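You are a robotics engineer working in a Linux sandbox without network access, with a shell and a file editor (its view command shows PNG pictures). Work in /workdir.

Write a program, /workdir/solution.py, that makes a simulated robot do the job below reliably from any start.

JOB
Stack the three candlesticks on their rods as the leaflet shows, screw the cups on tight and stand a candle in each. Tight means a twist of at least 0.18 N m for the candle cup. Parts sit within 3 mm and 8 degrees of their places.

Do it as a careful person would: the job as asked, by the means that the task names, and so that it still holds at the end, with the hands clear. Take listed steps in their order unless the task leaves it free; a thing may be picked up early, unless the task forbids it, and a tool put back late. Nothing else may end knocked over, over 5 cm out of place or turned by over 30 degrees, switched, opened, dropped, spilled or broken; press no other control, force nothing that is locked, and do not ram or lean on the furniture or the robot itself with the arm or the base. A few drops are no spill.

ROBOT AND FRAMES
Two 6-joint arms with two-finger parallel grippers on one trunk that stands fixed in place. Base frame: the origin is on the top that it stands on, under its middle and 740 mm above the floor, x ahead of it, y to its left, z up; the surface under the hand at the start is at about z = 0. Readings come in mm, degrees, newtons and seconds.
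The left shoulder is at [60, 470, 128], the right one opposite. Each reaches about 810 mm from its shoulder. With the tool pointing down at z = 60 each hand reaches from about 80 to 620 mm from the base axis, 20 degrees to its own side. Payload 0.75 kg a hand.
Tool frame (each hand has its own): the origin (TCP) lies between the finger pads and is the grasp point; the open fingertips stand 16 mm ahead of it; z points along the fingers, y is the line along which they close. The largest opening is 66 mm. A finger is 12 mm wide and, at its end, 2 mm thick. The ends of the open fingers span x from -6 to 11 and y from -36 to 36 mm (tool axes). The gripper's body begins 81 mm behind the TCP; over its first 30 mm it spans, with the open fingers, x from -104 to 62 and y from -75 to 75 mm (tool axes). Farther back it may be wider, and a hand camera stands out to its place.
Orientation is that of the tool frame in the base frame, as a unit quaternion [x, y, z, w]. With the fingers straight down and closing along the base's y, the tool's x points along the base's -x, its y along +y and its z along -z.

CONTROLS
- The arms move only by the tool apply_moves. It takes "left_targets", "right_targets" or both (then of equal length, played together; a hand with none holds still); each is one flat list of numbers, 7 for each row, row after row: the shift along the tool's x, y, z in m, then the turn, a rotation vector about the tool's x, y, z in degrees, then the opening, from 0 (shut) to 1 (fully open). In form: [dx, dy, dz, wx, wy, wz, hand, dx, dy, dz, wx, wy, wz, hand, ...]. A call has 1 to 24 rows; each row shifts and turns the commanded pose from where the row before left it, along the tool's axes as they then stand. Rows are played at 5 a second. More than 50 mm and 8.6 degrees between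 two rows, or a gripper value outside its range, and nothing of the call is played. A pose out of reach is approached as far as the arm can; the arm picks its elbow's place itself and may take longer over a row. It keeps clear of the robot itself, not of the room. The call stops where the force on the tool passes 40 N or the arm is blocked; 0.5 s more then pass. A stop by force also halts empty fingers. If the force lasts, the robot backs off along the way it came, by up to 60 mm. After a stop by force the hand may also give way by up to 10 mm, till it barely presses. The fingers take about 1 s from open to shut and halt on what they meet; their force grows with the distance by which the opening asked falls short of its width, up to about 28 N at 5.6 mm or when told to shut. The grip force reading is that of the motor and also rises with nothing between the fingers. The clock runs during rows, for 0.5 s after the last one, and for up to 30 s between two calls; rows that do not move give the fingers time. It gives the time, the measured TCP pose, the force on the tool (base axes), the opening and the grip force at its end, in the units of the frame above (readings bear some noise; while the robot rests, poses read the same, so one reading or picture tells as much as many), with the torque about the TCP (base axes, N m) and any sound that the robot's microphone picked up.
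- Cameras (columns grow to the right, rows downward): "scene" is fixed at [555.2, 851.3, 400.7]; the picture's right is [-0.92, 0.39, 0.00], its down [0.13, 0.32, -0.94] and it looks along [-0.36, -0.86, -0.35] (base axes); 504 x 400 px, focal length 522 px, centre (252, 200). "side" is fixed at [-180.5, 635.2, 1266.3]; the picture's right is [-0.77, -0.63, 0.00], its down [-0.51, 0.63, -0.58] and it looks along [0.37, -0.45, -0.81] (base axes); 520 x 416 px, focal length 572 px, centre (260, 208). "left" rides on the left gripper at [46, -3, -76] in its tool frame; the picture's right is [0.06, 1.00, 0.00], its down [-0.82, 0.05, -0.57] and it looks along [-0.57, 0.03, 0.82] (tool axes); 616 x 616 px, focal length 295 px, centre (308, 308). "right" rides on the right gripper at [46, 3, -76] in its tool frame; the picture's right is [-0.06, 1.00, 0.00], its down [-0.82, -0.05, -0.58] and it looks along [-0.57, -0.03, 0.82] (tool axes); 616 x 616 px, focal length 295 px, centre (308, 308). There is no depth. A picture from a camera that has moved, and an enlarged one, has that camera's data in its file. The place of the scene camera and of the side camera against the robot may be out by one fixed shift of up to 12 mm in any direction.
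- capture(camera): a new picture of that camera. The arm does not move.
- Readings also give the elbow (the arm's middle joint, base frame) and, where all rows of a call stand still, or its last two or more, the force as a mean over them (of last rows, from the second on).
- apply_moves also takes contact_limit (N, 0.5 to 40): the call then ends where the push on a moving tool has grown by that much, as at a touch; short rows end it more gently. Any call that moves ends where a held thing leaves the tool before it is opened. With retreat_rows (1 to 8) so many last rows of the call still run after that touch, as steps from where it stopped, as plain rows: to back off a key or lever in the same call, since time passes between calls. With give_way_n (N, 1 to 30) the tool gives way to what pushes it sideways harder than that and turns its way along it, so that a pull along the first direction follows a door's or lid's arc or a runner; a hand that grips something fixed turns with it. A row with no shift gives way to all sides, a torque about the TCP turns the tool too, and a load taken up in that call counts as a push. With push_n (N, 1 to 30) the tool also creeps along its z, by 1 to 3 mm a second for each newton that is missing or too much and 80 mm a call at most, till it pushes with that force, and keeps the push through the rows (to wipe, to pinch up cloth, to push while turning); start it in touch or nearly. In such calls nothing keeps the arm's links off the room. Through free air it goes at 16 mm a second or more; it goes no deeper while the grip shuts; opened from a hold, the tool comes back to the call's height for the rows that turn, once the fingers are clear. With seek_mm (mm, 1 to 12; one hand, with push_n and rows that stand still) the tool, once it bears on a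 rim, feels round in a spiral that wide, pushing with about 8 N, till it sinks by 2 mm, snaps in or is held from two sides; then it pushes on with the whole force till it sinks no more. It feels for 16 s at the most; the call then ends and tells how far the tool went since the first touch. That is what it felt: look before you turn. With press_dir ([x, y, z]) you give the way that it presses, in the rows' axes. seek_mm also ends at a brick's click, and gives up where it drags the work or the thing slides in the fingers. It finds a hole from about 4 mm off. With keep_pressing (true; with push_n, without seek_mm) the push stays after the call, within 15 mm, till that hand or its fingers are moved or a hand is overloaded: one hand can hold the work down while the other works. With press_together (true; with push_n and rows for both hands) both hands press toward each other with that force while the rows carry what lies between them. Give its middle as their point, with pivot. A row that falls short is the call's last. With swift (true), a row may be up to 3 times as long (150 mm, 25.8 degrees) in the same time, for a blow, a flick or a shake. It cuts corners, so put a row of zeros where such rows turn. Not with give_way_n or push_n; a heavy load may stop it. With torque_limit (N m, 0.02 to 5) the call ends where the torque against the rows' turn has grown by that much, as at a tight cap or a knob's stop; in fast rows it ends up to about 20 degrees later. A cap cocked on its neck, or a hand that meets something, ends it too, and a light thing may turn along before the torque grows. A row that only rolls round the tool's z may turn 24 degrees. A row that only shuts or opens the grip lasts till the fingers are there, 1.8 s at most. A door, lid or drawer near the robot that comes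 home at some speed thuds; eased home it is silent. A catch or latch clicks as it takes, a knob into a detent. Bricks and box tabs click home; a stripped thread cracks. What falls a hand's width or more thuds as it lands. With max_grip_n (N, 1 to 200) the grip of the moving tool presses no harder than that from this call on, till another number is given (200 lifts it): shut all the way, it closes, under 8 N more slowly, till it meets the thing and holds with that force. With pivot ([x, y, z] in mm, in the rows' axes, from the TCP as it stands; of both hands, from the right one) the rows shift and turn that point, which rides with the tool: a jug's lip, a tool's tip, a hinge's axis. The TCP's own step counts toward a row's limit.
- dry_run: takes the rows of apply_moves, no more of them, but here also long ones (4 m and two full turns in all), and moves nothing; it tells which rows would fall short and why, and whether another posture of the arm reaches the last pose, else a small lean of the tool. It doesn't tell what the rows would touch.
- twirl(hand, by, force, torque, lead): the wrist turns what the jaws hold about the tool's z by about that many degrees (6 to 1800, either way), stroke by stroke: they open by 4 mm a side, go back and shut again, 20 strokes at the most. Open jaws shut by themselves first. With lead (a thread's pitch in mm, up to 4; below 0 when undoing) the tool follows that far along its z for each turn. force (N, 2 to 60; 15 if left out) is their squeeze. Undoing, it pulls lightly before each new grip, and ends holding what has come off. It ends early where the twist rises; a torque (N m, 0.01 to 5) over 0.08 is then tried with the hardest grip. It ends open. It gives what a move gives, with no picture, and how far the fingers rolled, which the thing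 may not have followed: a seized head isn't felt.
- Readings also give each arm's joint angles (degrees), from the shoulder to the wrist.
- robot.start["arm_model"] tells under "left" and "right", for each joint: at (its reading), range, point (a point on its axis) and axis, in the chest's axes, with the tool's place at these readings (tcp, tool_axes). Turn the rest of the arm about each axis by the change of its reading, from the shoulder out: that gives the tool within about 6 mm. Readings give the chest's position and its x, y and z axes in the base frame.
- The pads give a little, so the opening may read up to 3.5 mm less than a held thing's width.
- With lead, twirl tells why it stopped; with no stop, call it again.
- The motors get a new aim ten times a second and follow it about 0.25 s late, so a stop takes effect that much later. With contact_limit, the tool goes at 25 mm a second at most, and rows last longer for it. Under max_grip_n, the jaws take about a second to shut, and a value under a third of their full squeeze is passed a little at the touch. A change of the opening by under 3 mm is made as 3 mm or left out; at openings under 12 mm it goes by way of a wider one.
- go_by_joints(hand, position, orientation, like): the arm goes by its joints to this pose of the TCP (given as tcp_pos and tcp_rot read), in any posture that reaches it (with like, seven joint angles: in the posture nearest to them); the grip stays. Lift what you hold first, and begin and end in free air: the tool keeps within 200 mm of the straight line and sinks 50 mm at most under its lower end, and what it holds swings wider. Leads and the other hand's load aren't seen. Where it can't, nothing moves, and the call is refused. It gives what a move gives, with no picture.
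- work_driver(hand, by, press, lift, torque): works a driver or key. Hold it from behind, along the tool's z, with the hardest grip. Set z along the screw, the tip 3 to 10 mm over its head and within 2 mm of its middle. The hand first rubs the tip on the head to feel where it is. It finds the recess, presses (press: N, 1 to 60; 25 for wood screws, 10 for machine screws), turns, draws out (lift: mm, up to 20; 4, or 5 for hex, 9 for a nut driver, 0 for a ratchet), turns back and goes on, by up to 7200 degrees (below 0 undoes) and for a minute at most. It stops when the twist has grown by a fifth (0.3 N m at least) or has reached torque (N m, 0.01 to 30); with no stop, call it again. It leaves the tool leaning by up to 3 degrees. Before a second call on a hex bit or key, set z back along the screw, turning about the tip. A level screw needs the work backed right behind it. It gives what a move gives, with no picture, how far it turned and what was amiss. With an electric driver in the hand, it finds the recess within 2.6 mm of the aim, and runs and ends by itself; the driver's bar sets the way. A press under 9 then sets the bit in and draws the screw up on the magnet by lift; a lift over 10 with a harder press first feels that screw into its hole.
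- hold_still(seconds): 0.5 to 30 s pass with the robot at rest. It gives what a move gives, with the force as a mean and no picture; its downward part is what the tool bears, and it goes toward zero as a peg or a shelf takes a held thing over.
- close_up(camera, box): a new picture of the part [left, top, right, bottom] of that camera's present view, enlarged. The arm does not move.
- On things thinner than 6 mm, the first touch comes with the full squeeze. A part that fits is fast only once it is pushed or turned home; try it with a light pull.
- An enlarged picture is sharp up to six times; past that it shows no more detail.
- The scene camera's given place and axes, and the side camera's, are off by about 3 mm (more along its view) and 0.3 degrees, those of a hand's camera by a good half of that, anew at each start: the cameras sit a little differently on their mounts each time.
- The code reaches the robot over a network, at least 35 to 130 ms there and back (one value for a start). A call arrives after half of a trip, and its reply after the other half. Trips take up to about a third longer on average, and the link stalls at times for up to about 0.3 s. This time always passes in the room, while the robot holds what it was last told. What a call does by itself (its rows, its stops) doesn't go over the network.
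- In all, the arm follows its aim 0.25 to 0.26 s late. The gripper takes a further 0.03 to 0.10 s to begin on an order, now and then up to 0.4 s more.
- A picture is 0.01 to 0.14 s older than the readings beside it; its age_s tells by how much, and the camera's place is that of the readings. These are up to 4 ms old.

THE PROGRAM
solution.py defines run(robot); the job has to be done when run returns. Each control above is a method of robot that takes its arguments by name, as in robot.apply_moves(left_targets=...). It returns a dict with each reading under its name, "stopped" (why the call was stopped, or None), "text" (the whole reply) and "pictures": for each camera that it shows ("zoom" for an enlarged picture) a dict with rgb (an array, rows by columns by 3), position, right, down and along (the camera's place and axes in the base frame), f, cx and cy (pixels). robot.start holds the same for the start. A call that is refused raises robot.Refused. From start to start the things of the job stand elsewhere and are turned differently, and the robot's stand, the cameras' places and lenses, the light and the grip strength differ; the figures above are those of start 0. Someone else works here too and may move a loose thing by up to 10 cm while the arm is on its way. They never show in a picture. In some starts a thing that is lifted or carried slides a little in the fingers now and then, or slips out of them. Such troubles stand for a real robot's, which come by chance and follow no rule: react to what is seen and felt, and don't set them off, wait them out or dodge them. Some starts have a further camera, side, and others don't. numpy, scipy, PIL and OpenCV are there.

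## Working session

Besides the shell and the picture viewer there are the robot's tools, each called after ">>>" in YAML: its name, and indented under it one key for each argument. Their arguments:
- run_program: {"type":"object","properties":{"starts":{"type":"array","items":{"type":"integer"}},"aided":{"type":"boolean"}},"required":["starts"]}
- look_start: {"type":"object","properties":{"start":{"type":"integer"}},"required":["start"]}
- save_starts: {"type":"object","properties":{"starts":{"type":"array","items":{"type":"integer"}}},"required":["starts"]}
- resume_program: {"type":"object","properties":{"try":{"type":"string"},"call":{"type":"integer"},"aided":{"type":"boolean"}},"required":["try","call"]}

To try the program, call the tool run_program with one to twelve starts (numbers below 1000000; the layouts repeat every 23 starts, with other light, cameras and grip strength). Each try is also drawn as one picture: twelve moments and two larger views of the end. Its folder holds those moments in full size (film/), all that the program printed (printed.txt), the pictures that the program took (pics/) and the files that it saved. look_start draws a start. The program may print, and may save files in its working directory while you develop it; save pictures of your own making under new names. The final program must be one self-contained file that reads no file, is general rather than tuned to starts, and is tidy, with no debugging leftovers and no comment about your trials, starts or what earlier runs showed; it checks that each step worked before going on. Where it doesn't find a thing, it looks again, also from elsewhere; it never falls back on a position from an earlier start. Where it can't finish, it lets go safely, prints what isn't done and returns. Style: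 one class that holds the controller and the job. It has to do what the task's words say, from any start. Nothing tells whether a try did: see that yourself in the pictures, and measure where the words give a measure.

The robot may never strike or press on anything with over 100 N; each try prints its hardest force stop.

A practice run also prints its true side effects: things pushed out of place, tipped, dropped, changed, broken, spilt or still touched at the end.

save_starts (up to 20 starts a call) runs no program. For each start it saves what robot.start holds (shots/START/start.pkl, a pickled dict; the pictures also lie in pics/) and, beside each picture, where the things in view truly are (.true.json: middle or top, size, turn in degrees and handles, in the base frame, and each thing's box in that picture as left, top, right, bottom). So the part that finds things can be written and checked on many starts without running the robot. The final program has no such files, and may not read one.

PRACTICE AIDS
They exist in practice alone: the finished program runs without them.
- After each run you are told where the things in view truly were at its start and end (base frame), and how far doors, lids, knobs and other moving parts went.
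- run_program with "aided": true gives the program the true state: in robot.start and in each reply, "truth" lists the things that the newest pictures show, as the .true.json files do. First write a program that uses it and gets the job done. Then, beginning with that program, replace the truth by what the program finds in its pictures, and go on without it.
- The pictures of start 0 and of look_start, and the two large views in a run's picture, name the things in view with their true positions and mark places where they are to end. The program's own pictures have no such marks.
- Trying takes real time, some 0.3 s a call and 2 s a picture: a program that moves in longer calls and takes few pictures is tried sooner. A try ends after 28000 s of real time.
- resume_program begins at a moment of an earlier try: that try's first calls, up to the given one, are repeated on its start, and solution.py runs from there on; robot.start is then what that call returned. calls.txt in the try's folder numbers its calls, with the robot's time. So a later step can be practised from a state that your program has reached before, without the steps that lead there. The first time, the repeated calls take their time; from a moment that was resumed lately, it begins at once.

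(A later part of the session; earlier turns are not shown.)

```bash
cd /workdir && cat src/10_head* src/20_model* src/25_motion*
```

```text
"""Builds the candlestick set with two arms and their hand cameras.

The arms survey the table and calibrate themselves on the parts they see. Each part is then
measured from close by, picked up, measured in the fingers, put on its rod and looked at again.
Lengths are in mm; angles are in radians inside the arm model and in degrees elsewhere.
"""
from contextlib import suppress
from functools import lru_cache, partial
from itertools import chain, product
from types import SimpleNamespace as Record

import cv2
import numpy as np
from numpy.lib.stride_tricks import sliding_window_view
from scipy.ndimage import gaussian_filter1d
from scipy.optimize import linear_sum_assignment
from scipy.spatial.distance import pdist, squareform
from scipy.spatial.transform import Rotation

UP = np.array([0.0, 0.0, 1.0])

# The arms.
SIDE = {"left": 1, "right": -1}
SHOULDER = {hand: np.array([60.0, 470.0 * side, 128.0]) for hand, side in SIDE.items()}
UPPER_ARM, FOREARM, TOOL, BEND = 305.85, 300.0, 199.7, np.radians(11.22)
WAIST = {"left": (-76, 64), "right": (-64, 76)}
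LOW = {hand: np.radians([low, -95, 27, -150, 12, -166]) for hand, (low, _) in WAIST.items()}
HIGH = {hand: np.radians([high, 66, 170, 150, 122, 166]) for hand, (_, high) in WAIST.items()}
FULL_GAP, FINGER_TIP, PAD_X, PALM = 66.0, 16.0, 2.0, 81.0
GIVE = 8e-6  # How far the hand sinks for a newton, by the square of its distance from the shoulder.
FINGER_CORNER = np.array([8.7, 0.0, 14.5])

# The hand as balls (x, y, z, radius) in tool axes; a finger's y counts from its pad.
FINGER = np.array([(-2.7, 1.5, 14, 1.5), (7.2, 1.5, 14, 1.5), (-4, 4, 0, 4), (8, 4, 0, 4),
                   (-10, 7, -20, 7), (12, 7, -20, 7), (-18, 11, -42, 11), (0, 11, -42, 11),
                   (18, 11, -42, 11), (-15, 12, -65, 12), (15, 12, -65, 12)])
BODY = np.array([(x, y, -95, 14) for x in (-12, 12) for y in (-62, -38, -13, 13, 38, 62)]
                + [(x, y, -101, 14) for x in (-45, -73, -102) for y in (-10, 10)]
                + [(x, y, z, 11) for x, z in ((55, -74), (63, -88)) for y in (-14, 14)]
                + [(-92, 0, -125, 24), (-50, 0, -125, 24), (42, 0, -108, 22), (0, 0, -130, 42),
                   (0, 0, -165, 42), (0, 0, -200, 44)])
# The forearm as balls (share of the way from the wrist to the elbow, radius).
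FOREARM_BALLS = np.array([(0.15, 36), (0.3, 36), (0.5, 36), (0.7, 36), (0.95, 40), (1.15, 45)])
BERTH = 7.0

# Places to look from, as x, y, z, heading and lean of the left hand; the right one mirrors them.
PARKING = (260, 470, 290, 0, 0)
LOOKOUTS = [(180, 270, 300, 0, 0), (290, 250, 300, 0, 8), (400, 230, 300, 0, 14),
            (400, 400, 280, 10, 10), (260, 420, 260, -10, 0), (300, 300, 270, -90, 5),
            (300, 120, 270, -70, 15), (250, 100, 270, -10, 0), (380, 120, 270, -30, 10),
            (360, 200, 260, 100, 5), (330, 220, 270, -150, 0), (330, 470, 260, 60, 0)]

# The set. The leaflet's steps name a kind of part and the rods that get one (1 is the middle).
STEPS = [("foot", (0, 1, 2)), ("spool", (1,)), ("large bead", (0, 1, 2)), ("disc", (0, 1, 2)),
         ("small bead", (1,)), ("plate", (0, 1, 2)), ("cup", (0, 1, 2)), ("candle", (0, 1, 2))]
COUNT = {kind: len(rods) for kind, rods in STEPS}
MAT_TOP, PLANK_TOP, RACK_TOP, LEAFLET_TOP = 9.0, 41.0, 41.0, 270.0
WALL_GAP = 190.0
MAT_SIZE, PLANK_SIZE, RACK_SIZE, LEAFLET_WIDTH = (900, 350), (300, 90), (175, 40), 420
LEAFLET_SLOPE = np.tan(np.radians(30))
ROD_SPACING, ROD_TIPS = 100.0, (130.0, 185.0, 130.0)
CUP_DEPTH, THREAD_LEAD_IN = 16.0, 7.0
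# Twists in N m: the one that shows that a cup has met its plate, and those to tighten it with.
SNUG, TIGHT = 0.08, (0.26, 0.26, 0.23, 0.2, 0.18)


def bored(outside):
    """The section (radius, height about the middle) of a turned part with a chamfered bore."""
    top = outside[-1][1]
    return np.array([(4.5, 1), (5.5, 0), *outside, (5.5, top), (4.5, top - 1)]) - [0, top / 2]


def arc(radius, flat, rise, base, start):
    """A rounded flank that ends in a flat of the given radius."""
    angles = np.linspace(start, 1, 7 - 6 * start) * np.arccos(flat / radius)
    return list(zip(radius * np.cos(angles), base + rise * np.sin(angles) / np.sin(angles[-1])))


SECTION = {
    "foot": bored([(27, 0), (27, 8.4), (25, 10.5), *arc(22, 12, 13.5, 10.5, 0)]),
    "spool": bored([(19, 0), (20, 1), (20, 8), (11, 8), (11, 26), (20, 26), (20, 33), (19, 34)]),
    "large bead": bored(arc(19, 10.15, 16, 16, -1)),
    "disc": bored([(20, 0), (22, 2), (22, 10), (20, 12)]),
    "small bead": bored(arc(14, 9.3, 10.5, 10.5, -1)),
    "plate": bored([(26, 0), (27, 1), (27, 9), (26, 10)]),
    "cup": np.array([(0, -9), (3.5, -9), (3.5, -15.5), (5, -17), (12, -17), (16.1, -13), (16.1, 15),
                     (17, 15), (17, 17), (12.4, 17), (11.4, 16), (11.4, 1), (0, 1)]),
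    "candle": np.array([(0, -40), (11, -40), (11, 29.6), (3, 40), (0, 40)]),
    "rod": np.array([(0, -30), (4.02, -30), (4.02, -14), (4, -14), (4, -2.7), (2.94, 0), (0, 0)]),
    "ball": np.array([(18.5 * np.sin(t), -18.5 * np.cos(t)) for t in np.linspace(0, np.pi, 17)]),
}
RADIUS = {kind: section[:, 0].max() for kind, section in SECTION.items()}
HALF = {kind: section[:, 1].max() for kind, section in SECTION.items()}
BEADS = ("large bead", "small bead")
REVERSIBLE = ("spool", "disc", "plate", *BEADS)

# Where the pads touch a part: along its axis from its middle, and along the fingers from the TCP.
GRIP = {"foot": (-6.8, 13.5), "spool": (12, 9), "large bead": (0, 6), "disc": (0.5, 12.5),
        "small bead": (0, 9), "plate": (0.5, 13.5), "cup": (7.5, 6), "candle": (19, 11),
        "rod": (-55, 8)}
# The angles between the fingers and a part's axis with which it may be held.
TILTS = (0, 10, 20, 30, 40, 50, 60, 75, 90, 115, 135, -15, -40, -50, -75, -90, -115, -135)
HOVER = 50.0

# Colours against the mat: range of brightness, then middle and spread of warmth and of redness.
COLOUR = {
    "foot": (-0.2, 1.0, -0.31, 0.07, -0.01, 0.03),
    "spool": (-0.9, 0.8, -0.38, 0.16, -0.165, 0.06),
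    "large bead": (-0.6, 0.8, 0.05, 0.15, -0.035, 0.04),
    "disc": (-1.6, -0.15, -0.42, 0.10, 0.01, 0.06),
    "small bead": (-1.5, 0.2, 0.42, 0.25, 0.36, 0.14),
    "plate": (-0.4, 1.0, -0.42, 0.07, 0.0, 0.03),
    "cup": (-2.4, -0.3, -0.38, 0.13, 0.01, 0.08),
    "candle": (-0.3, 1.0, -0.22, 0.09, -0.03, 0.03),
}

# The plan view of the table: its corner, the size of a cell and the number of cells.
PLAN_CORNER, PLAN_CELL, PLAN_SHAPE = np.array([20.0, -720.0]), 2.5, (576, 296)
MARGIN = 80


def unit(v):
    v = np.asarray(v, float)
    return v / np.maximum(np.linalg.norm(v, axis=-1, keepdims=True), 1e-9)


def cross(a, b):
    return a[..., [1, 2, 0]] * b[..., [2, 0, 1]] - a[..., [2, 0, 1]] * b[..., [1, 2, 0]]


def turn(axis, angle):
    """Rotation matrices about axis 0, 1 or 2 for an array of angles in radians."""
    angle = np.asarray(angle, float)
    i, j = (axis + 1) % 3, (axis + 2) % 3
    out = np.zeros(angle.shape + (3, 3))
    out[..., axis, axis] = 1
    out[..., i, i] = out[..., j, j] = np.cos(angle)
    out[..., j, i] = np.sin(angle)
    out[..., i, j] = -out[..., j, i]
    return out


def frame(axis, toward=(1, 0.01, 0.02)):
    """Axes with z along `axis` and x as near to `toward` as may be."""
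    z = unit(axis)
    y = unit(cross(z, np.asarray(toward, float) + 1e-6))
    return np.array([cross(y, z), y, z]).T


def angle_between(a, b):
    return np.degrees(np.arccos(np.clip(unit(a) @ unit(b), -1, 1)))


def swing(a, b):
    """The least rotation that takes direction a to direction b."""
    return Rotation.from_rotvec(unit(cross(a, b)) * np.radians(angle_between(a, b))).as_matrix()


def cone(axis, width, step):
    """Directions about `step` degrees apart, up to `width` degrees from the axis."""
    count = int(4 * np.pi / np.radians(step) ** 2)
    z = 1 - (2 * np.arange(count) + 1) / count
    z = z[z > np.cos(np.radians(width))]
    around, r = np.arange(len(z)) * 2.39996, np.sqrt(1 - z * z)
    return np.vstack([unit(axis), np.c_[r * np.cos(around), r * np.sin(around), z] @ frame(axis).T])


def ring(count, span=360):
    """Level directions, evenly spaced."""
    return turn(2, np.radians(np.arange(count) * span / count))[:, :, 0]


def facing_down(heading, lean=0.0):
    """The tool pointing down, its camera behind it and its fingers leaning ahead."""
    return turn(2, np.radians(heading)) @ turn(1, np.pi - np.radians(lean))


def prism(centre, top, radius=0.0, size=(0, 0), yaw=0.0, slope=0.0):
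    """An obstacle that stands on the table: a rounded box, which may lean along its second side."""
    return np.array([centre[0], centre[1], top, radius, size[0] / 2, size[1] / 2, yaw, slope])


# About where the robot lets no hand go, round each arm's base.
KEEP_OUT = {hand: prism(SHOULDER[hand] + [42, 0, 0], 78, 60, (0, 57)) for hand in SIDE}


def distances(points, prisms):
    """From each of the points to each of the prisms; below zero inside."""
    x, y, top, radius, half_length, half_width, yaw, slope = np.float32(prisms).reshape(-1, 8).T
    px, py, pz = np.moveaxis(np.float32(points)[..., None], -2, 0)
    u = abs((px - x) * np.cos(yaw) + (py - y) * np.sin(yaw)) - half_length
    v = abs((py - y) * np.cos(yaw) - (px - x) * np.sin(yaw) - slope * pz) - half_width

    def corner(a, b):
        return np.hypot(np.maximum(a, 0), np.maximum(b, 0)) + np.minimum(np.maximum(a, b), 0)

    return corner(corner(u, v) - radius, pz - top)


def within(section, r, z):
    """Which of the points (r, z) lie inside the section."""
    a, b = section, np.roll(section, -1, 0)
    z = z[..., None]
    slope = (b[:, 0] - a[:, 0]) / np.where(b[:, 1] == a[:, 1], 1, b[:, 1] - a[:, 1])
    crossed = ((a[:, 1] > z) != (b[:, 1] > z)) & (a[:, 0] + (z - a[:, 1]) * slope > r[..., None])
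    return crossed.sum(-1) % 2 == 1


@lru_cache(None)
def contour(kind, polar, distance):
    """A turned part's visible creases and silhouette in its own axes: points, tangents and
    the length of picture line that they stand for, summed up."""
    section = SECTION[kind]
    eye = distance * np.array([max(np.sin(np.radians(polar)), 1e-5), 0, np.cos(np.radians(polar))])
    edge = np.roll(section, -1, 0) - section
    along = unit(edge)
    normal = along[:, ::-1] * [1, -1]
    gap, rows = 0.5 if kind == "rod" else 1.0, []
    for i, (r, z) in enumerate(section):
        if r < 0.3:
            continue
        count = int(r * 2 * np.pi / gap)
        around = (np.arange(count) + 0.5) * 2 * np.pi / count
        before, after = (n[0] * (eye[0] * np.cos(around) - r) + n[1] * (eye[2] - z) > 0
                         for n in (normal[i - 1], normal[i]))
        crease = along[i - 1] @ along[i] < (0.72 if kind in BEADS else 0.93)
        shown = before | after if crease else before != after
        rows += [(r, z, angle, 0, 0, 1) for angle in around[shown]]
        if normal[i, 0] < 0.05:
            continue
        count = max(1, round(np.linalg.norm(edge[i]) / gap))
        r, z = (section[i] + edge[i] * (np.arange(count)[:, None] + 0.5) / count).T
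        cosine = (r - normal[i, 1] * (eye[2] - z) / normal[i, 0]) / eye[0]
        rows += [(r[k], z[k], side * np.arccos(cosine[k]), *along[i], 0)
                 for side in (1, -1) for k in np.nonzero(abs(cosine) < 0.95)[0]]
    r, z, angle, outward, upward, round_ = np.array(rows).T
    c, s = np.cos(angle), np.sin(angle)
    points = np.c_[r * c, r * s, z]
    tangents = np.c_[outward * c - round_ * s, outward * s + round_ * c, upward]
    rays = unit(eye - points)
    sight = points[:, None] + rays[:, None] * np.geomspace(1, 64, 24)[:, None]
    hidden = within(section, np.hypot(sight[..., 0], sight[..., 1]), sight[..., 2]).sum(1) > 1
    shown = ~hidden & ((z > -29.9) | (kind != "rod"))
    apart = squareform(pdist(rays[shown] * distance, "sqeuclidean")) / gap**2
    return points[shown], tangents[shown], np.cumsum(1.4 / np.exp(-apart / 0.6).sum(1))


class CandlestickBuilder:
    """The controller of both arms and the job that they do."""

    def __init__(self, robot):
        self.robot = robot
        self.state = robot.start
        self.random = np.random.default_rng(0)
        self.arms = {hand: self.new_arm(hand) for hand in SIDE}
        self.parts, self.rods, self.groups = [], [], []
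        self.rods_known, self.lost, self.chosen, self.shunned = False, [], [], []
        self.mat = self.plank = prism((350, 0), 0.0)
        self.fixtures = [prism((350, 0), max(ROD_TIPS), size=(600, 1200))]
        columns, rows = np.meshgrid(np.arange(PLAN_SHAPE[1]), np.arange(PLAN_SHAPE[0]))
        self.cells = np.dstack([columns, rows]) * PLAN_CELL + PLAN_CORNER

    def new_arm(self, hand):
        picture = self.state["pictures"][hand]
        position, rotation = self.read_pose(hand)
        axes = np.array([picture["right"], picture["down"], picture["along"]])
        left, _, right = np.linalg.svd(axes @ rotation)
        return Record(
            eye=(picture["position"] - position) @ rotation, gaze=left @ right,
            eye_shift=np.zeros(3), errors=np.zeros((4, 6)), mat_colour=np.zeros(3),
            fingers=np.zeros(picture["rgb"].shape[:2], bool), lens=picture,
            aim=None, command=None, trim=np.zeros(3), heading=np.ones(6), farthest=np.zeros(6),
            gap=FULL_GAP, load=None, parked=False)

    # ---- The arm model -------------------------------------------------------------------

    @staticmethod
    def links(hand, q):
        """Elbow, wrist, TCP and tool axes of a flawless arm at joint angles q."""
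        waist = turn(2, q[..., 0])
        elbow = SHOULDER[hand] + (waist @ turn(1, q[..., 1] + BEND))[..., 2] * UPPER_ARM
        forearm = waist @ turn(1, q[..., 1] + q[..., 2] - np.pi / 2)
        wrist = elbow + forearm[..., 0] * FOREARM
        tool = forearm @ turn(0, q[..., 3]) @ turn(1, q[..., 4]) @ turn(0, q[..., 5])
        tool = tool @ turn(1, np.pi / 2)
        return elbow, wrist, wrist + tool[..., 2] * TOOL, tool

    @staticmethod
    def angles(hand, position, rotation):
        """Joint angles of a flawless arm; out of reach, its elbow comes out straight."""
        x, y, z = np.moveaxis(position - rotation[..., 2] * TOOL - SHOULDER[hand], -1, 0)
        span = np.sqrt(x * x + y * y + z * z)
        inner = np.clip((UPPER_ARM**2 + span**2 - FOREARM**2) / (2 * UPPER_ARM * span), -1, 1)
        knee = np.clip((UPPER_ARM**2 + FOREARM**2 - span**2) / (2 * UPPER_ARM * FOREARM), -1, 1)
        waist = np.arctan2(y, x)
        shoulder = np.arctan2(np.hypot(x, y), z) - np.arccos(inner) - BEND
        elbow = BEND + np.pi - np.arccos(knee)
        forearm = turn(2, waist) @ turn(1, shoulder + elbow - np.pi / 2)
        m = np.swapaxes(forearm, -1, -2) @ rotation @ turn(1, -np.pi / 2)
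        return np.stack([waist, shoulder, elbow, np.arctan2(m[..., 1, 0], -m[..., 2, 0]),
                         np.arccos(np.clip(m[..., 0, 0], -1, 1)),
                         np.arctan2(m[..., 0, 1], m[..., 0, 2])], -1)

    def pose(self, hand, q, errors=None):
        """Where the tool truly is when the joints read q."""
        errors = self.arms[hand].errors if errors is None else errors
        true = q + errors[0] + errors[1] * np.sin(q) + errors[2] * np.cos(q)
        position, rotation = self.links(hand, true)[2:]
        base = Rotation.from_rotvec(errors[3, :3]).as_matrix()
        position = (position - SHOULDER[hand]) @ base.T + SHOULDER[hand] + errors[3, 3:]
        return position, base @ rotation

    def solve(self, hand, position, rotation):
        """The joint readings that put the tool at a true pose, and whether they can be had."""
        errors = self.arms[hand].errors
        base = Rotation.from_rotvec(errors[3, :3]).as_matrix()
        position = (position - SHOULDER[hand] - errors[3, 3:]) @ base + SHOULDER[hand]
        q = true = self.angles(hand, position, base.T @ rotation)
        for _ in range(3):
            q = true - errors[0] - errors[1] * np.sin(q) - errors[2] * np.cos(q)
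        usable = ((q > LOW[hand]) & (q < HIGH[hand])).all(-1) & (true[..., 2] > LOW[hand][2] - 0.04)
        return q, usable

    def read_pose(self, hand):
        return (np.array(self.state[hand + "_tcp_pos"]),
                Rotation.from_quat(self.state[hand + "_tcp_rot"]).as_matrix())

    def joints(self, hand):
        return self.angles(hand, *self.read_pose(hand))

    def tool(self, hand):
        return self.pose(hand, self.joints(hand))

    def finger_gap(self, hand):
        return self.state[hand + "_finger_gap"]

    # ---- Moving the soft joints ----------------------------------------------------------

    @staticmethod
    def lag(q, heading):
        """How far the joints rest from their command, by their load and the way they moved."""
        elbow = UPPER_ARM * np.sin(q[1] + BEND)
        lean = np.sin(q[1] + q[2] + q[4])
        load = (2.46 * elbow + 1.5 * FOREARM * np.sin(q[1] + q[2]) + 77 * lean) / 100
        sag = np.array([0, 0.135 + 0.1425 * load, 0.35, 0, 0.6 * lean, 0])
        play = np.array([0.12, 0.485 + 0.0625 * load, 0.33, 0.08, 0.18, 0.2])
        return np.radians(sag - play * heading)

    def step_sizes(self, hand, path):
        """The length of each step of a joint path, as a share of the longest row."""
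        position, rotation = self.links(hand, path)[2:]
        turns = Rotation.from_matrix(np.swapaxes(rotation[:-1], 1, 2) @ rotation[1:]).magnitude()
        shifts = np.linalg.norm(np.diff(position, axis=0), axis=1)
        rolls_only = abs(np.diff(path[:, :5], axis=0)).max(1) < 1e-9
        return np.maximum(shifts / 48, np.degrees(turns) / np.where(rolls_only, 23, 8.2))

    def paced(self, hand, corners, speed, ease=True):
        """A joint path through the corners, in steps of at most `speed` rows."""
        path = np.vstack([np.linspace(a, b, 8, endpoint=False)
                          for a, b in zip(corners, corners[1:])] + [corners[-1]])
        run = np.r_[0, np.cumsum(self.step_sizes(hand, path) + 1e-9)]
        count = np.arange(1, int(run[-1] / speed) + (4 if ease else 2))
        pace = np.minimum(np.minimum(count, count[::-1] * 0.75), 3) if ease else count * 0 + 1.0
        marks = np.cumsum(pace) / pace.sum() * run[-1]
        return np.array([np.interp(marks, run, column) for column in path.T]).T

    def play(self, hand, commands, **options):
        """Sends commanded joint angles as rows; gives the reason if they were cut short."""
        arm = self.arms[hand]
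        commands = np.vstack([arm.command, commands])
        counts = np.ceil(self.step_sizes(hand, commands) * 1.02 + 1e-6).astype(int)
        commands = np.vstack([arm.command] + [np.linspace(a, b, count + 1)[1:] for a, b, count
                                              in zip(commands, commands[1:], counts)])
        position, rotation = self.links(hand, commands)[2:]
        back = np.swapaxes(rotation[:-1], 1, 2)
        rows = np.c_[np.einsum("nij,nj->ni", back, np.diff(position, axis=0)) / 1000,
                     Rotation.from_matrix(back @ rotation[1:]).as_rotvec(degrees=True),
                     np.full(len(back), arm.gap / FULL_GAP)]
        arm.parked, arm.command = False, commands[-1]
        for first in range(0, len(rows), 24):
            targets = {hand + "_targets": rows[first:first + 24].ravel().tolist()}
            self.state = self.robot.apply_moves(**targets, **options)
            if self.state["stopped"] or "out of reach" in self.state["text"]:
                self.take_stock(hand)
                return self.state["stopped"] or "out of reach"
        return None

    def take_stock(self, hand):
        """Goes on from the joint readings, after a move that the robot ended by itself."""
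        arm = self.arms[hand]
        arm.aim = arm.farthest = self.joints(hand)
        arm.command, arm.trim = arm.aim - self.lag(arm.aim, 0), np.zeros(3)

    def relax(self, hand, push=0.0):
        """Has the joints bear the arm's weight where they are, or press down with some newtons."""
        arm, (position, rotation) = self.arms[hand], self.tool(hand)
        sink = push * ((position - SHOULDER[hand])[:2] ** 2).sum() * GIVE
        arm.aim = arm.farthest = self.solve(hand, position - UP * sink, rotation)[0]
        arm.trim = np.zeros(3)
        self.play(hand, [arm.aim - self.lag(arm.aim, 0)] * (1 + round(push)))

    def twist(self, hand, angle, speed, **options):
        """Rolls the wrist alone to an angle."""
        arm = self.arms[hand]
        arm.aim = arm.farthest = np.append(arm.aim[:5], angle)
        path = self.paced(hand, [arm.command, np.append(arm.command[:5], angle)], speed)
        return self.play(hand, path, **options)

    def drive(self, hand, corners, speed=0.8, **options):
        """Takes the joints through the corners, making up for their sag and their play."""
        arm, commands = self.arms[hand], []
        for q in self.paced(hand, [arm.aim, *corners], speed):
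            ahead = (q - arm.farthest) * arm.heading
            arm.heading = np.where(ahead < -0.0007, -arm.heading, arm.heading)
            arm.farthest = np.where((ahead > 0) | (ahead < -0.0007), q, arm.farthest)
            commands.append(q - self.lag(q, arm.heading))
        arm.aim = corners[-1]
        return self.play(hand, commands + commands[-1:], **options)

    def line(self, hand, position, rotation, speed=0.4, **options):
        """Moves the tool straight to a true pose, with the trim that the last moves called for."""
        arm = self.arms[hand]
        start, facing = self.pose(hand, arm.aim)
        shift, turned = position + arm.trim - start, Rotation.from_matrix(rotation @ facing.T)
        shares = np.linspace(0, 1, int(np.linalg.norm(shift) / 10) + 2)[1:, None]
        facings = Rotation.from_rotvec(shares * turned.as_rotvec()).as_matrix() @ facing
        corners = self.solve(hand, start + shares * shift, facings)[0]
        slack = np.radians([0.8, 3, 10, 3, 3, 3])
        corners = np.clip(corners, LOW[hand] - slack, HIGH[hand] + slack)
        return self.drive(hand, list(corners), speed, **options)

    def sync(self, hand):
        """Makes the commanded pose known again, in free air."""
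        arm = self.arms[hand]
        self.take_stock(hand)
        position, rotation = self.links(hand, arm.command)[2:]
        with suppress(self.robot.Refused):
            self.state = self.robot.go_by_joints(
                hand=hand, position=position.tolist(), like=self.state[hand + "_joint angles"],
                orientation=Rotation.from_matrix(rotation).as_quat().tolist())

    def set_gap(self, hand, gap, **options):
        """Opens or shuts the fingers and waits for them."""
        arm = self.arms[hand]
        arm.gap = min(gap, FULL_GAP)
        self.play(hand, [arm.command] * 2, **options)
```

```bash
cd /workdir && cat src/30_vision* src/40_survey*
```

```text
    # ---- Pictures ------------------------------------------------------------------------

    def view_of(self, hand, picture):
        """A picture of a hand camera, with the joint readings at which it was taken."""
        return self.register(Record(hand=hand, q=self.joints(hand), rgb=picture["rgb"], f=picture["f"],
                                    middle=np.array([picture["cx"], picture["cy"]])))

    def capture(self, hand):
        return self.view_of(hand, self.robot.capture(camera=hand)["pictures"][hand])

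    def enlarge(self, hand, centre, reach):
        """An enlarged picture of all within `reach` of a point; None if that is out of view."""
        lens = self.view_of(hand, self.arms[hand].lens)
        size = lens.rgb.shape[0]
        middle = self.project(lens, centre)
        if self.depth(lens, centre) < 40 or middle.min() < 0 or middle.max() > size:
            return None
        rim = self.project(lens, centre + reach * ring(12) @ frame(centre - lens.eye).T)
        side = int(np.clip(np.ptp(rim, axis=0).max(), size / 6 + 1, size))
        corner = np.clip((rim.min(0) + rim.max(0) - side) / 2, 0, size - side).astype(int)
        reply = self.robot.close_up(camera=hand, box=[*corner.tolist(), *(corner + side).tolist()])
        return self.view_of(hand, reply["pictures"]["zoom"])

    def register(self, view):
        """Gives the view its camera's true place, as far as the calibration knows it."""
        arm = self.arms[view.hand]
        view.tcp, view.tool = self.pose(view.hand, view.q)
        view.eye = view.tcp + view.tool @ (arm.eye + arm.eye_shift)
        view.axes = arm.gaze @ view.tool.T
        return view

    @staticmethod
    def project(view, points):
        seen = (points - view.eye) @ view.axes.T
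        return seen[..., :2] / np.maximum(seen[..., 2:], 1e-3) * view.f + view.middle

    @staticmethod
    def ray(view, pixel):
        return np.append((pixel - view.middle) / view.f, 1) @ view.axes

    @staticmethod
    def depth(view, points):
        return (points - view.eye) @ view.axes[2]

    def cut_out(self, view, centre, reach, grain):
        """The picture within `reach` of a point, with pixels no finer than `grain` mm."""
        corners = self.project(view, centre + reach * cone(UP, 180, 40))
        size = np.array(view.rgb.shape[1::-1])
        low = np.clip(corners.min(0) - 4, 0, size - 16).astype(int)
        high = np.clip(corners.max(0) + 4, low + 16, size).astype(int)
        rgb = view.rgb[low[1]:high[1], low[0]:high[0]]
        scale = min(1.0, max(self.depth(view, centre) / view.f / grain, 0.1))
        rgb = cv2.resize(rgb, None, fx=scale, fy=scale, interpolation=cv2.INTER_AREA)
        return Record(**{**vars(view), "rgb": rgb, "f": view.f * scale,
                         "middle": (view.middle - low) * scale})

    def tint(self, view):
        """Brightness, warmth and redness of each pixel against the mat."""
        r, g, b = cv2.split(np.log(cv2.blur(view.rgb.astype(np.float32), (3, 3)) + 8))
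        tint = np.dstack([(r + g + b) / 3, r - b, r - g - 0.45 * (r - b)])
        return tint - self.arms[view.hand].mat_colour.astype(np.float32)

    @staticmethod
    def likeness(tint, kind):
        dark, bright, warm, warm_spread, red, red_spread = COLOUR[kind]
        off = ((tint[..., 1] - warm) / warm_spread) ** 2 + ((tint[..., 2] - red) / red_spread) ** 2
        return np.exp(-off / 2) * ((tint[..., 0] > dark) & (tint[..., 0] < bright))

    def flatten(self, view, image, height, farthest=520):
        """An image laid onto the plan view at some height, and the cells that it covers."""
        points = np.dstack([self.cells, np.full(PLAN_SHAPE, height)])
        pixels = (self.project(view, points) - 0.5).astype(np.float32)
        free = cv2.remap(np.uint8(~self.arms[view.hand].fingers), pixels, None, cv2.INTER_NEAREST)
        covered = (free > 0) & (np.linalg.norm(points - view.eye, axis=-1) < farthest)
        return cv2.remap(image.astype(np.float32), pixels, None, cv2.INTER_LINEAR), covered

    # ---- Fitting a part's outline to a picture -------------------------------------------

    def outline(self, view, kind, centre, axis, gap=2.0):
        """A part's outline: offsets from its centre, pixels and their normals."""
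        sight = view.eye - centre
        axes = frame(axis, sight)
        distance = 1.25 ** round(np.log(np.linalg.norm(sight)) / np.log(1.25))
        points, tangents, length = contour(kind, 3 * round(angle_between(sight, axis) / 3), distance)
        taken = np.searchsorted(length, np.arange(gap / 2, length[-1], gap))
        points, tangents = points[taken] @ axes.T, tangents[taken] @ axes.T
        pixels = self.project(view, centre + points)
        ahead = unit(self.project(view, centre + points + tangents * 0.1) - pixels)
        return points, pixels, ahead[:, ::-1] * [1, -1]

    @staticmethod
    def edges(view, blur):
        """Edge strength times the cosine and the sine of twice the edge's direction."""
        light = cv2.GaussianBlur(np.log(view.rgb.astype(np.float32) + 25), (0, 0), blur)
        gx, gy = cv2.Scharr(light, -1, 1, 0) / 32, cv2.Scharr(light, -1, 0, 1) / 32
        cosine, sine = (gx * gx - gy * gy).mean(2), (2 * gx * gy).mean(2)
        power = np.hypot(cosine, sine) + 1e-12
        around = cv2.blur(np.sqrt(power), (7, 7))
        ridge = np.maximum(np.sqrt(power) - 0.8 * around, 0)
        weight = ridge / (ridge + max(0.006, np.median(around)) + 0.5 * around) / power
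        return cosine * weight, sine * weight

    def soft_edges(self, view):
        return [np.pad(cv2.GaussianBlur(m, (0, 0), 1), MARGIN) for m in self.edges(view, 0.8)]

    @staticmethod
    def doubled(normals):
        x, y = np.moveaxis(normals, -1, 0)
        return x * x - y * y, 2 * x * y

    def sweep(self, edges, pixels, normals, reach):
        """The best score of an outline shifted by up to `reach` pixels, and that shift."""
        at = np.floor(pixels).astype(int) - reach + MARGIN
        inside = ((at >= 0) & (at < np.array(edges[0].shape[::-1]) - 2 * reach)).all(1)
        size = (2 * reach + 1,) * 2
        scores = sum(np.tensordot(weight[inside].astype(np.float32),
                                  sliding_window_view(m, size)[at[inside, 1], at[inside, 0]], 1)
                     for m, weight in zip(edges, self.doubled(normals)))
        row, column = np.unravel_index(scores.argmax(), size)
        return scores[row, column] / len(pixels), np.array([column, row]) - reach

    def refine(self, view, edges, kind, centre, axis, spreads, upright=False):
        """Moves and turns an outline onto the edges."""
        size, half = np.linalg.norm(SECTION[kind], axis=1).max(), 30
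        for spread in spreads:
            points, pixels, normals = self.outline(view, kind, centre, axis)
            scale = spread * view.f / self.depth(view, centre)
            step = max(0.35, scale / 10)
            across = pixels[:, None] + normals[:, None] * np.arange(-half, half + 1)[:, None] * step
            across = (across - 0.5).astype(np.float32)
            profiles = sum(cv2.remap(m, across, None, cv2.INTER_LINEAR) * weight[:, None]
                           for m, weight in zip(edges, self.doubled(normals)))
            sight = centre - view.eye
            shifts = np.array([*frame(sight).T[:2], sight / RADIUS[kind]])
            tilts = frame(axis).T[:2] / size * (not upright)
            moves = [*shifts, cross(tilts[0], points), cross(tilts[1], points)]
            slopes = np.array([((self.project(view, centre + points + m * 0.01) - pixels)
                                * normals).sum(1) for m in moves]) * 100 / step
            values, vectors = np.linalg.eigh(slopes @ slopes.T / len(points))
            whiten = (vectors / np.sqrt(values + values.max() * 0.03)).T
            rows, best = np.arange(len(points)), np.zeros(5)

            def score(trials, table):
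                whole, rest = np.divmod(np.clip(trials @ slopes + half, 0, 2 * half - 1e-3), 1)
                whole = whole.astype(int)
                return (table[rows, whole] * (1 - rest) + table[rows, whole + 1] * rest).mean(-1)

            for width in np.geomspace(scale / step * 0.35, 0.15, 8):
                trials = best + self.random.normal(size=(100, 5)) @ whiten * width
                table = gaussian_filter1d(profiles, max(width * 1.2, 0.7), axis=1)
                best = trials[np.argsort(-score(trials, table))[:10]].mean(0)
            centre = centre + best[:3] @ shifts
            axis = unit(axis + cross(best[3:] @ tilts, axis))
        quality = score(best, profiles)
        return Record(kind=kind, centre=centre, axis=axis, score=quality,
                      evidence=(quality - 0.15) * len(points))

    def bore_axis(self, view, edges, kind, centre, near):
        """A bead's axis, near one of those given, that puts its bore's mouth best onto the edges."""
        axes = cone(view.eye - centre, 90, 3)
        axes = axes[abs(axes @ np.transpose(near)).max(1) > 0.94, None]
        first = unit(cross(axes, np.array([1, 0.01, 0.02])))
        outward = first * ring(24)[:, :1] + cross(axes, first) * ring(24)[:, 1:2]
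        mouth = centre + axes * (HALF[kind] - 0.5) + outward * 4.8
        pixels = self.project(view, mouth)
        ahead = unit(self.project(view, mouth + cross(axes, outward) * 0.1) - pixels)
        at = (pixels + MARGIN - 0.5).astype(np.float32)
        scores = sum(cv2.remap(m, at, None, cv2.INTER_LINEAR) * weight
                     for m, weight in zip(edges, self.doubled(ahead)))
        return axes[scores.sum(1).argmin(), 0]

    def locate(self, view, kind, guess, axes, reach, scales=(0.95, 1, 1.05), upright=False):
        """The pose near a guess, and about one of the axes, that fits the picture best."""
        extent = np.linalg.norm(SECTION[kind], axis=1).max() * 1.15 + reach
        coarse = self.cut_out(view, guess, extent, 0.3 if kind == "rod" else 0.7)
        edges, depth = self.soft_edges(coarse), self.depth(view, guess)
        reach = min(int(reach * coarse.f / depth) + 1, MARGIN - 10)
        trials = []
        for scale in scales:
            centre = view.eye + (guess - view.eye) * scale
            for axis in axes:
                _, pixels, normals = self.outline(coarse, kind, centre, axis, 3.5)
                score, shift = self.sweep(edges, pixels, normals, reach)
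                ray = self.ray(coarse, self.project(coarse, centre) + shift)
                trials.append((score * np.sqrt(len(pixels)), view.eye + ray * depth * scale, axis))
        trials.sort(key=lambda trial: -trial[0])
        if kind in BEADS:
            trials.insert(0, (*trials[0][:2], self.bore_axis(coarse, edges, kind, trials[0][1], axes)))
        fine = self.cut_out(view, trials[0][1], extent, 0.08 if kind == "rod" else 0.15)
        edges = self.edges(fine, 1.0 if depth / fine.f < 0.5 else 0.8)
        first = 0.6 if kind == "rod" else 1.2
        fit = max((self.refine(fine, edges, kind, *trial[1:], (first,), upright)
                   for trial in trials[:5]), key=lambda fit: fit.evidence)
        fit = self.refine(fine, edges, kind, fit.centre, fit.axis, (first * 0.7, first * 0.35), upright)
        if kind in REVERSIBLE and fit.axis[2] < 0:
            fit.axis = -fit.axis
        fit.colour = self.colour_match(coarse, kind, fit.centre, fit.axis)
        fit.view, fit.seen = view, view.axes @ (fit.centre - view.eye)
        fit.seen_axis = view.axes @ fit.axis
        return fit

    def inspect(self, hand, kind, guess, axes, reach, least=0.19, colour=0.0, **options):
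        """Takes an enlarged picture of a part and fits its pose; None if it is not there."""
        view = self.enlarge(hand, guess, np.linalg.norm(SECTION[kind], axis=1).max() + reach)
        fit = view and self.locate(view, kind, guess, axes, reach, **options)
        return fit if fit and fit.score > least and fit.colour >= colour else None

    def colour_match(self, view, kind, centre, axis):
        """How well the colours within an outline suit the kind of part, from 0 to 1."""
        mask = np.zeros(view.rgb.shape[:2], np.uint8)
        pixels = self.outline(view, kind, centre, axis, 4.0)[1]
        cv2.fillConvexPoly(mask, cv2.convexHull(np.clip(pixels, -999, 1999).astype(np.int32)), 1)
        if kind not in COLOUR or not mask.any():
            return 1.0
        return float(self.likeness(self.tint(view)[mask > 0], kind).mean())

    # ---- Finding parts in a wide picture -------------------------------------------------

    def patches(self, view, likeness, radius, height):
        """Places where a patch of about that radius stands out in a likeness map."""
        plan, covered = self.flatten(view, likeness, height)
        plan = plan * covered
        inner, outer = (round(radius * k / PLAN_CELL) | 1 for k in (1.5, 3.6))
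        contrast = cv2.blur(plan, (inner, inner)) - cv2.blur(plan, (outer, outer))
        contrast = cv2.GaussianBlur(contrast, (0, 0), 1.5)
        peaks = (contrast > 0.17) & (contrast == cv2.dilate(contrast, np.ones((outer, outer))))
        return [np.append(cell, height) for cell in self.cells[peaks & covered]]

    def round_shapes(self, view, height):
        """Places where the edges show a ball of a large bead's size."""
        edges, found = self.soft_edges(view), []
        covered = self.flatten(view, view.rgb[..., 0], height)[1]
        near = cv2.dilate(np.uint8(covered), np.ones((21, 21)))[::24, ::24] > 0
        for cell in self.cells[::24, ::24][near]:
            centre = np.append(cell, height)
            depth = max(self.depth(view, centre), 60)
            outline = self.outline(view, "ball", centre, view.eye - centre, 3.0)
            score, shift = self.sweep(edges, *outline[1:], min(int(36 * view.f / depth), 60))
            ray = self.ray(view, self.project(view, centre) + shift)
            point = view.eye + ray * (height - view.eye[2]) / min(ray[2], -0.1)
            if score > 0.11 and all(np.linalg.norm(point - other) > 10 for other in found):
                found.append(point)
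        return found

    @staticmethod
    def postures(kind):
        """The axes about which a loose part of this kind can rest."""
        if kind == "candle":
            return np.vstack([cone(UP, 30, 8), ring(45)])
        if kind in BEADS:
            return cone(UP, 90, 25)
        axes = [cone(UP, 30, 13)]
        if kind not in REVERSIBLE:
            axes.append(-UP)
        if kind in ("cup", "spool"):
            axes.append(ring(18) if kind == "cup" else ring(9, 180))
        return np.vstack(axes)

    def guesses(self, view, kind, tint, level):
        """Where a part may rest at about a level: a centre, the axes to try and how far to search."""
        likeness, axes = self.likeness(tint, kind), self.postures(kind)
        if kind == "candle":
            return ([(tip - UP * 34, axes[axes[:, 2] > 0.5], 22)
                     for tip in self.patches(view, likeness, 10, level + 72)]
                    + [(middle, axes[axes[:, 2] < 0.5], 32)
                       for middle in self.patches(view, likeness, 16, level + 4)])
        if kind == "large bead":
            smooth = cv2.blur(likeness, (15, 15))
            pixels = [(p, np.clip(self.project(view, p), 0, len(smooth) - 1).astype(int))
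                      for p in self.round_shapes(view, level + 13)]
            return [(p, axes, 6) for p, (column, row) in pixels if smooth[row, column] > 0.35]
        places = self.patches(view, likeness, RADIUS[kind], level - 2 + HALF[kind])
        return [(place, axes, 10) for place in places]

    def in_sight(self, view, fit):
        """The share of a part's outline that is in the picture and clear of the fingers."""
        fingers = self.arms[view.hand].fingers
        pixels = self.outline(view, fit.kind, fit.centre, fit.axis, 4.0)[1]
        inside = ((pixels > 0) & (pixels < fingers.shape[::-1])).all(1)
        column, row = pixels[inside].astype(int).T
        return (~fingers[row, column]).sum() / len(pixels)

    @staticmethod
    def distinct(fits):
        """Of the fits that lie on one line of sight, the best."""
        kept = []
        for fit in sorted(fits, key=lambda fit: -fit.evidence * fit.colour ** 0.5):
            if all(np.linalg.norm(cross(unit(fit.seen), other.seen)) > 16 for other in kept):
                kept.append(fit)
        return kept

    def spot(self, view, kinds, wanted=lambda point: True, levels=(MAT_TOP,)):
        """The parts of these kinds in the wide picture just taken, each confirmed enlarged."""
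        tint, rough, sure = self.tint(view), [], []
        for kind, level in product(kinds, levels):
            for guess, axes, reach in self.guesses(view, kind, tint, level):
                if 70 < guess[0] < 600 and abs(guess[1]) < 650 and wanted(guess):
                    fit = self.locate(view, kind, guess, axes, reach, (0.95, 1.03))
                    if (fit.score > 0.235 and fit.colour > 0.2 and self.in_sight(view, fit) > 0.8
                            and np.linalg.norm(fit.seen) < 480):
                        rough.append(fit)
        for fit in self.distinct(rough):
            close = self.enlarge(view.hand, fit.centre, HALF[fit.kind] + RADIUS[fit.kind] + 8)
            if close is None:
                continue
            rivals = [other for other in rough if other.evidence > 0.6 * fit.evidence
                      and np.linalg.norm(cross(unit(fit.seen), other.seen)) < 16]
            for rival in {other.kind: other for other in rivals + [fit]}.values():
                axes = np.vstack([rival.axis, self.postures(rival.kind)])
                sure.append(self.locate(close, rival.kind, rival.centre, axes, 8, (0.97, 1.02)))
            close.rgb = None
        return self.distinct([fit for fit in sure if fit.score > 0.22 and fit.colour > 0.2])

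    # ---- Calibration ---------------------------------------------------------------------

    def calibrate_camera(self, hand, views):
        """Finds the open fingers in the pictures, and from them where the camera sits."""
        arm, view = self.arms[hand], views[0]
        stack = np.sort([np.log(v.rgb[..., 0] + 8.0) for v in views], 0)
        backlit = np.exp(stack[len(views) // 2:].mean(0)).astype(np.float32)
        rays, levels = [], []
        for side in (-1, 1):
            corner = view.tcp + view.tool @ (FINGER_CORNER + [0, side * FULL_GAP / 2, 0])
            left, top = self.project(view, corner).astype(int) - 30
            patch = cv2.resize(backlit[top:top + 60, left:left + 60], None, fx=4, fy=4,
                               interpolation=cv2.INTER_CUBIC)
            levels.append(np.percentile(patch, [8, 60]).mean())
            rows, columns = np.nonzero(patch < levels[-1])
            ahead = -rows - 0.8 * side * columns
            tip = ahead > ahead.max() - 2
            pixel = (np.array([columns[tip].mean(), rows[tip].mean()]) + 0.5) / 4 + [left, top]
            rays.append(self.ray(view, pixel) @ view.tool)
        lengths = np.linalg.lstsq(np.array([-rays[0], rays[1]]).T, [0, FULL_GAP, 0], rcond=None)[0]
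        shift = FINGER_CORNER - arm.eye - lengths @ rays / 2
        if np.linalg.norm(shift) < 9:
            arm.eye_shift = shift
        dark = np.uint8(backlit < np.mean(levels))
        dark[:200] = 0
        dark = cv2.morphologyEx(dark, cv2.MORPH_CLOSE, np.ones((61, 61)))
        arm.fingers = cv2.dilate(dark, np.ones((7, 7))) > 0
        middle = (abs(self.cells[..., 0] - 345) < 135) & (abs(self.cells[..., 1] + 40) < 340)
        flats = [self.flatten(v, self.tint(v), MAT_TOP) for v in views]
        arm.mat_colour += np.median(np.vstack([tint[seen & middle] for tint, seen in flats]), 0)

    @staticmethod
    def resting_height(kind, axis):
        """The height of a part's centre over its lowest point."""
        r, z = SECTION[kind].T
        return (r * np.hypot(axis[0], axis[1]) - z * axis[2]).max()

    def expected_height(self, thing):
        """The height at which the centre of an upright thing should be."""
        if thing.kind == "rod":
            return min(ROD_TIPS, key=lambda tip: abs(tip - thing.centre[2]))
        return HALF[thing.kind] + (self.floor(thing.centre) if self.rods else MAT_TOP)

    def update(self, sighting):
        """Brings a sighting up to date with the calibration."""
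        view = self.register(sighting.view)
        sighting.centre = view.eye + sighting.seen @ view.axes
        sighting.axis = sighting.seen_axis @ view.axes

    @staticmethod
    def weight(sighting):
        return sighting.score ** 2 * 400 / np.linalg.norm(sighting.seen)

    def group(self, sightings, radius):
        """Gathers sightings of the same part, the best supported part first."""
        def same(a, b):
            offset = a.centre - b.centre
            return a.kind == b.kind and np.linalg.norm(offset * [1, 1, 0.5]) < radius

        weights = np.array([self.weight(s) for s in sightings])
        linked = np.array([[same(a, b) for b in sightings] for a in sightings])
        left, groups = np.ones(len(sightings), bool), []
        while left.any():
            support = (linked & left) @ weights * left
            members = linked[support.argmax()] & left
            left &= ~members
            seen = [sightings[i] for i in np.nonzero(members)[0]]
            agreed = [sum(self.weight(b) for b in seen if abs(a.axis @ b.axis) > 0.99) for a in seen]
            best = seen[int(np.argmax(agreed + weights[members]))]
            axes = [s.axis * np.sign(s.axis @ best.axis) * self.weight(s)
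                    for s in seen if abs(s.axis @ best.axis) > 0.99]
            groups.append(Record(
                kind=best.kind, sightings=seen, support=support.max(), axis=unit(sum(axes)),
                centre=np.average([s.centre for s in seen], 0, weights[members])))
        return groups

    def adjust(self, groups, rounds=6):
        """Fits both arms' errors so that all sightings of each part agree."""
        sightings = [s for g in groups for s in g.sightings]
        owner = np.array([i for i, g in enumerate(groups) for _ in g.sightings])
        seen = np.array([s.seen for s in sightings])
        distance = np.linalg.norm(seen, axis=1)
        across = np.array([frame(v).T for v in seen])
        sure = np.array([min(s.score / 0.35, 1) ** 2 for s in sightings])
        size = np.array([RADIUS[s.kind] for s in sightings])
        lateral = 0.25 + distance / 700
        radial = lateral * (1 + distance / size / 4)
        scale = sure[:, None] / np.c_[lateral, lateral, radial]
        flat = np.array([g.axis[2] > 0.99 for g in groups])
        rest = np.array([self.expected_height(g) for g in groups])
        prior = np.radians([[1.0, 2, 2.5, 2.5, 2.5, 2.5], [0.6] * 6, [0.6] * 6, [0.6] * 6])
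        prior[3, 3:] = 5.0
        prior = np.tile(prior.ravel(), 2)
        picks = {hand: np.array([s.view.hand == hand for s in sightings]) for hand in SIDE}
        q = np.array([s.view.q for s in sightings])

        def residuals(x):
            centres, local = x[48:].reshape(-1, 3), np.zeros_like(seen)
            for errors, (hand, pick) in zip((x[:48] * prior).reshape(2, 4, 6), picks.items()):
                arm = self.arms[hand]
                position, rotation = self.pose(hand, q[pick], errors)
                offset = np.einsum("nij,ni->nj", rotation, centres[owner[pick]] - position)
                local[pick] = (offset - arm.eye - arm.eye_shift) @ arm.gaze.T
            misfit = np.einsum("nij,nj->ni", across, local - seen) * scale
            return np.r_[misfit.ravel(), (centres[:, 2] - rest)[flat] / 0.5, x[:48]]

        x = np.r_[np.ravel([arm.errors for arm in self.arms.values()]) / prior,
                  np.ravel([g.centre for g in groups])]
        for tolerance in np.geomspace(12, 1.5, rounds):
            now = residuals(x)
            slopes = np.array([residuals(x + step) - now for step in np.eye(len(x)) * 1e-3]).T * 1e3
            trust = 1 / (1 + (now / tolerance) ** 2)
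            trust[-48:] = 1
            weighted = slopes.T * trust
            x -= np.linalg.solve(weighted @ slopes + np.eye(len(x)) * 1e-5, weighted @ now)
        for arm, errors in zip(self.arms.values(), (x[:48] * prior).reshape(2, 4, 6)):
            arm.errors = errors
        for group, centre in zip(groups, x[48:].reshape(-1, 3)):
            group.centre = centre
        for sighting in sightings:
            self.update(sighting)

    def calibrate_arms(self, sightings):
        """Calibrates both arms on the sightings, and gives the parts that these show."""
        for radius in (40, 20, 10):
            groups = [g for g in self.group(sightings, radius) if len(g.sightings) > 1]
            self.adjust(groups)
            for sighting in sightings:
                self.update(sighting)
        return self.group(sightings, 12)
```

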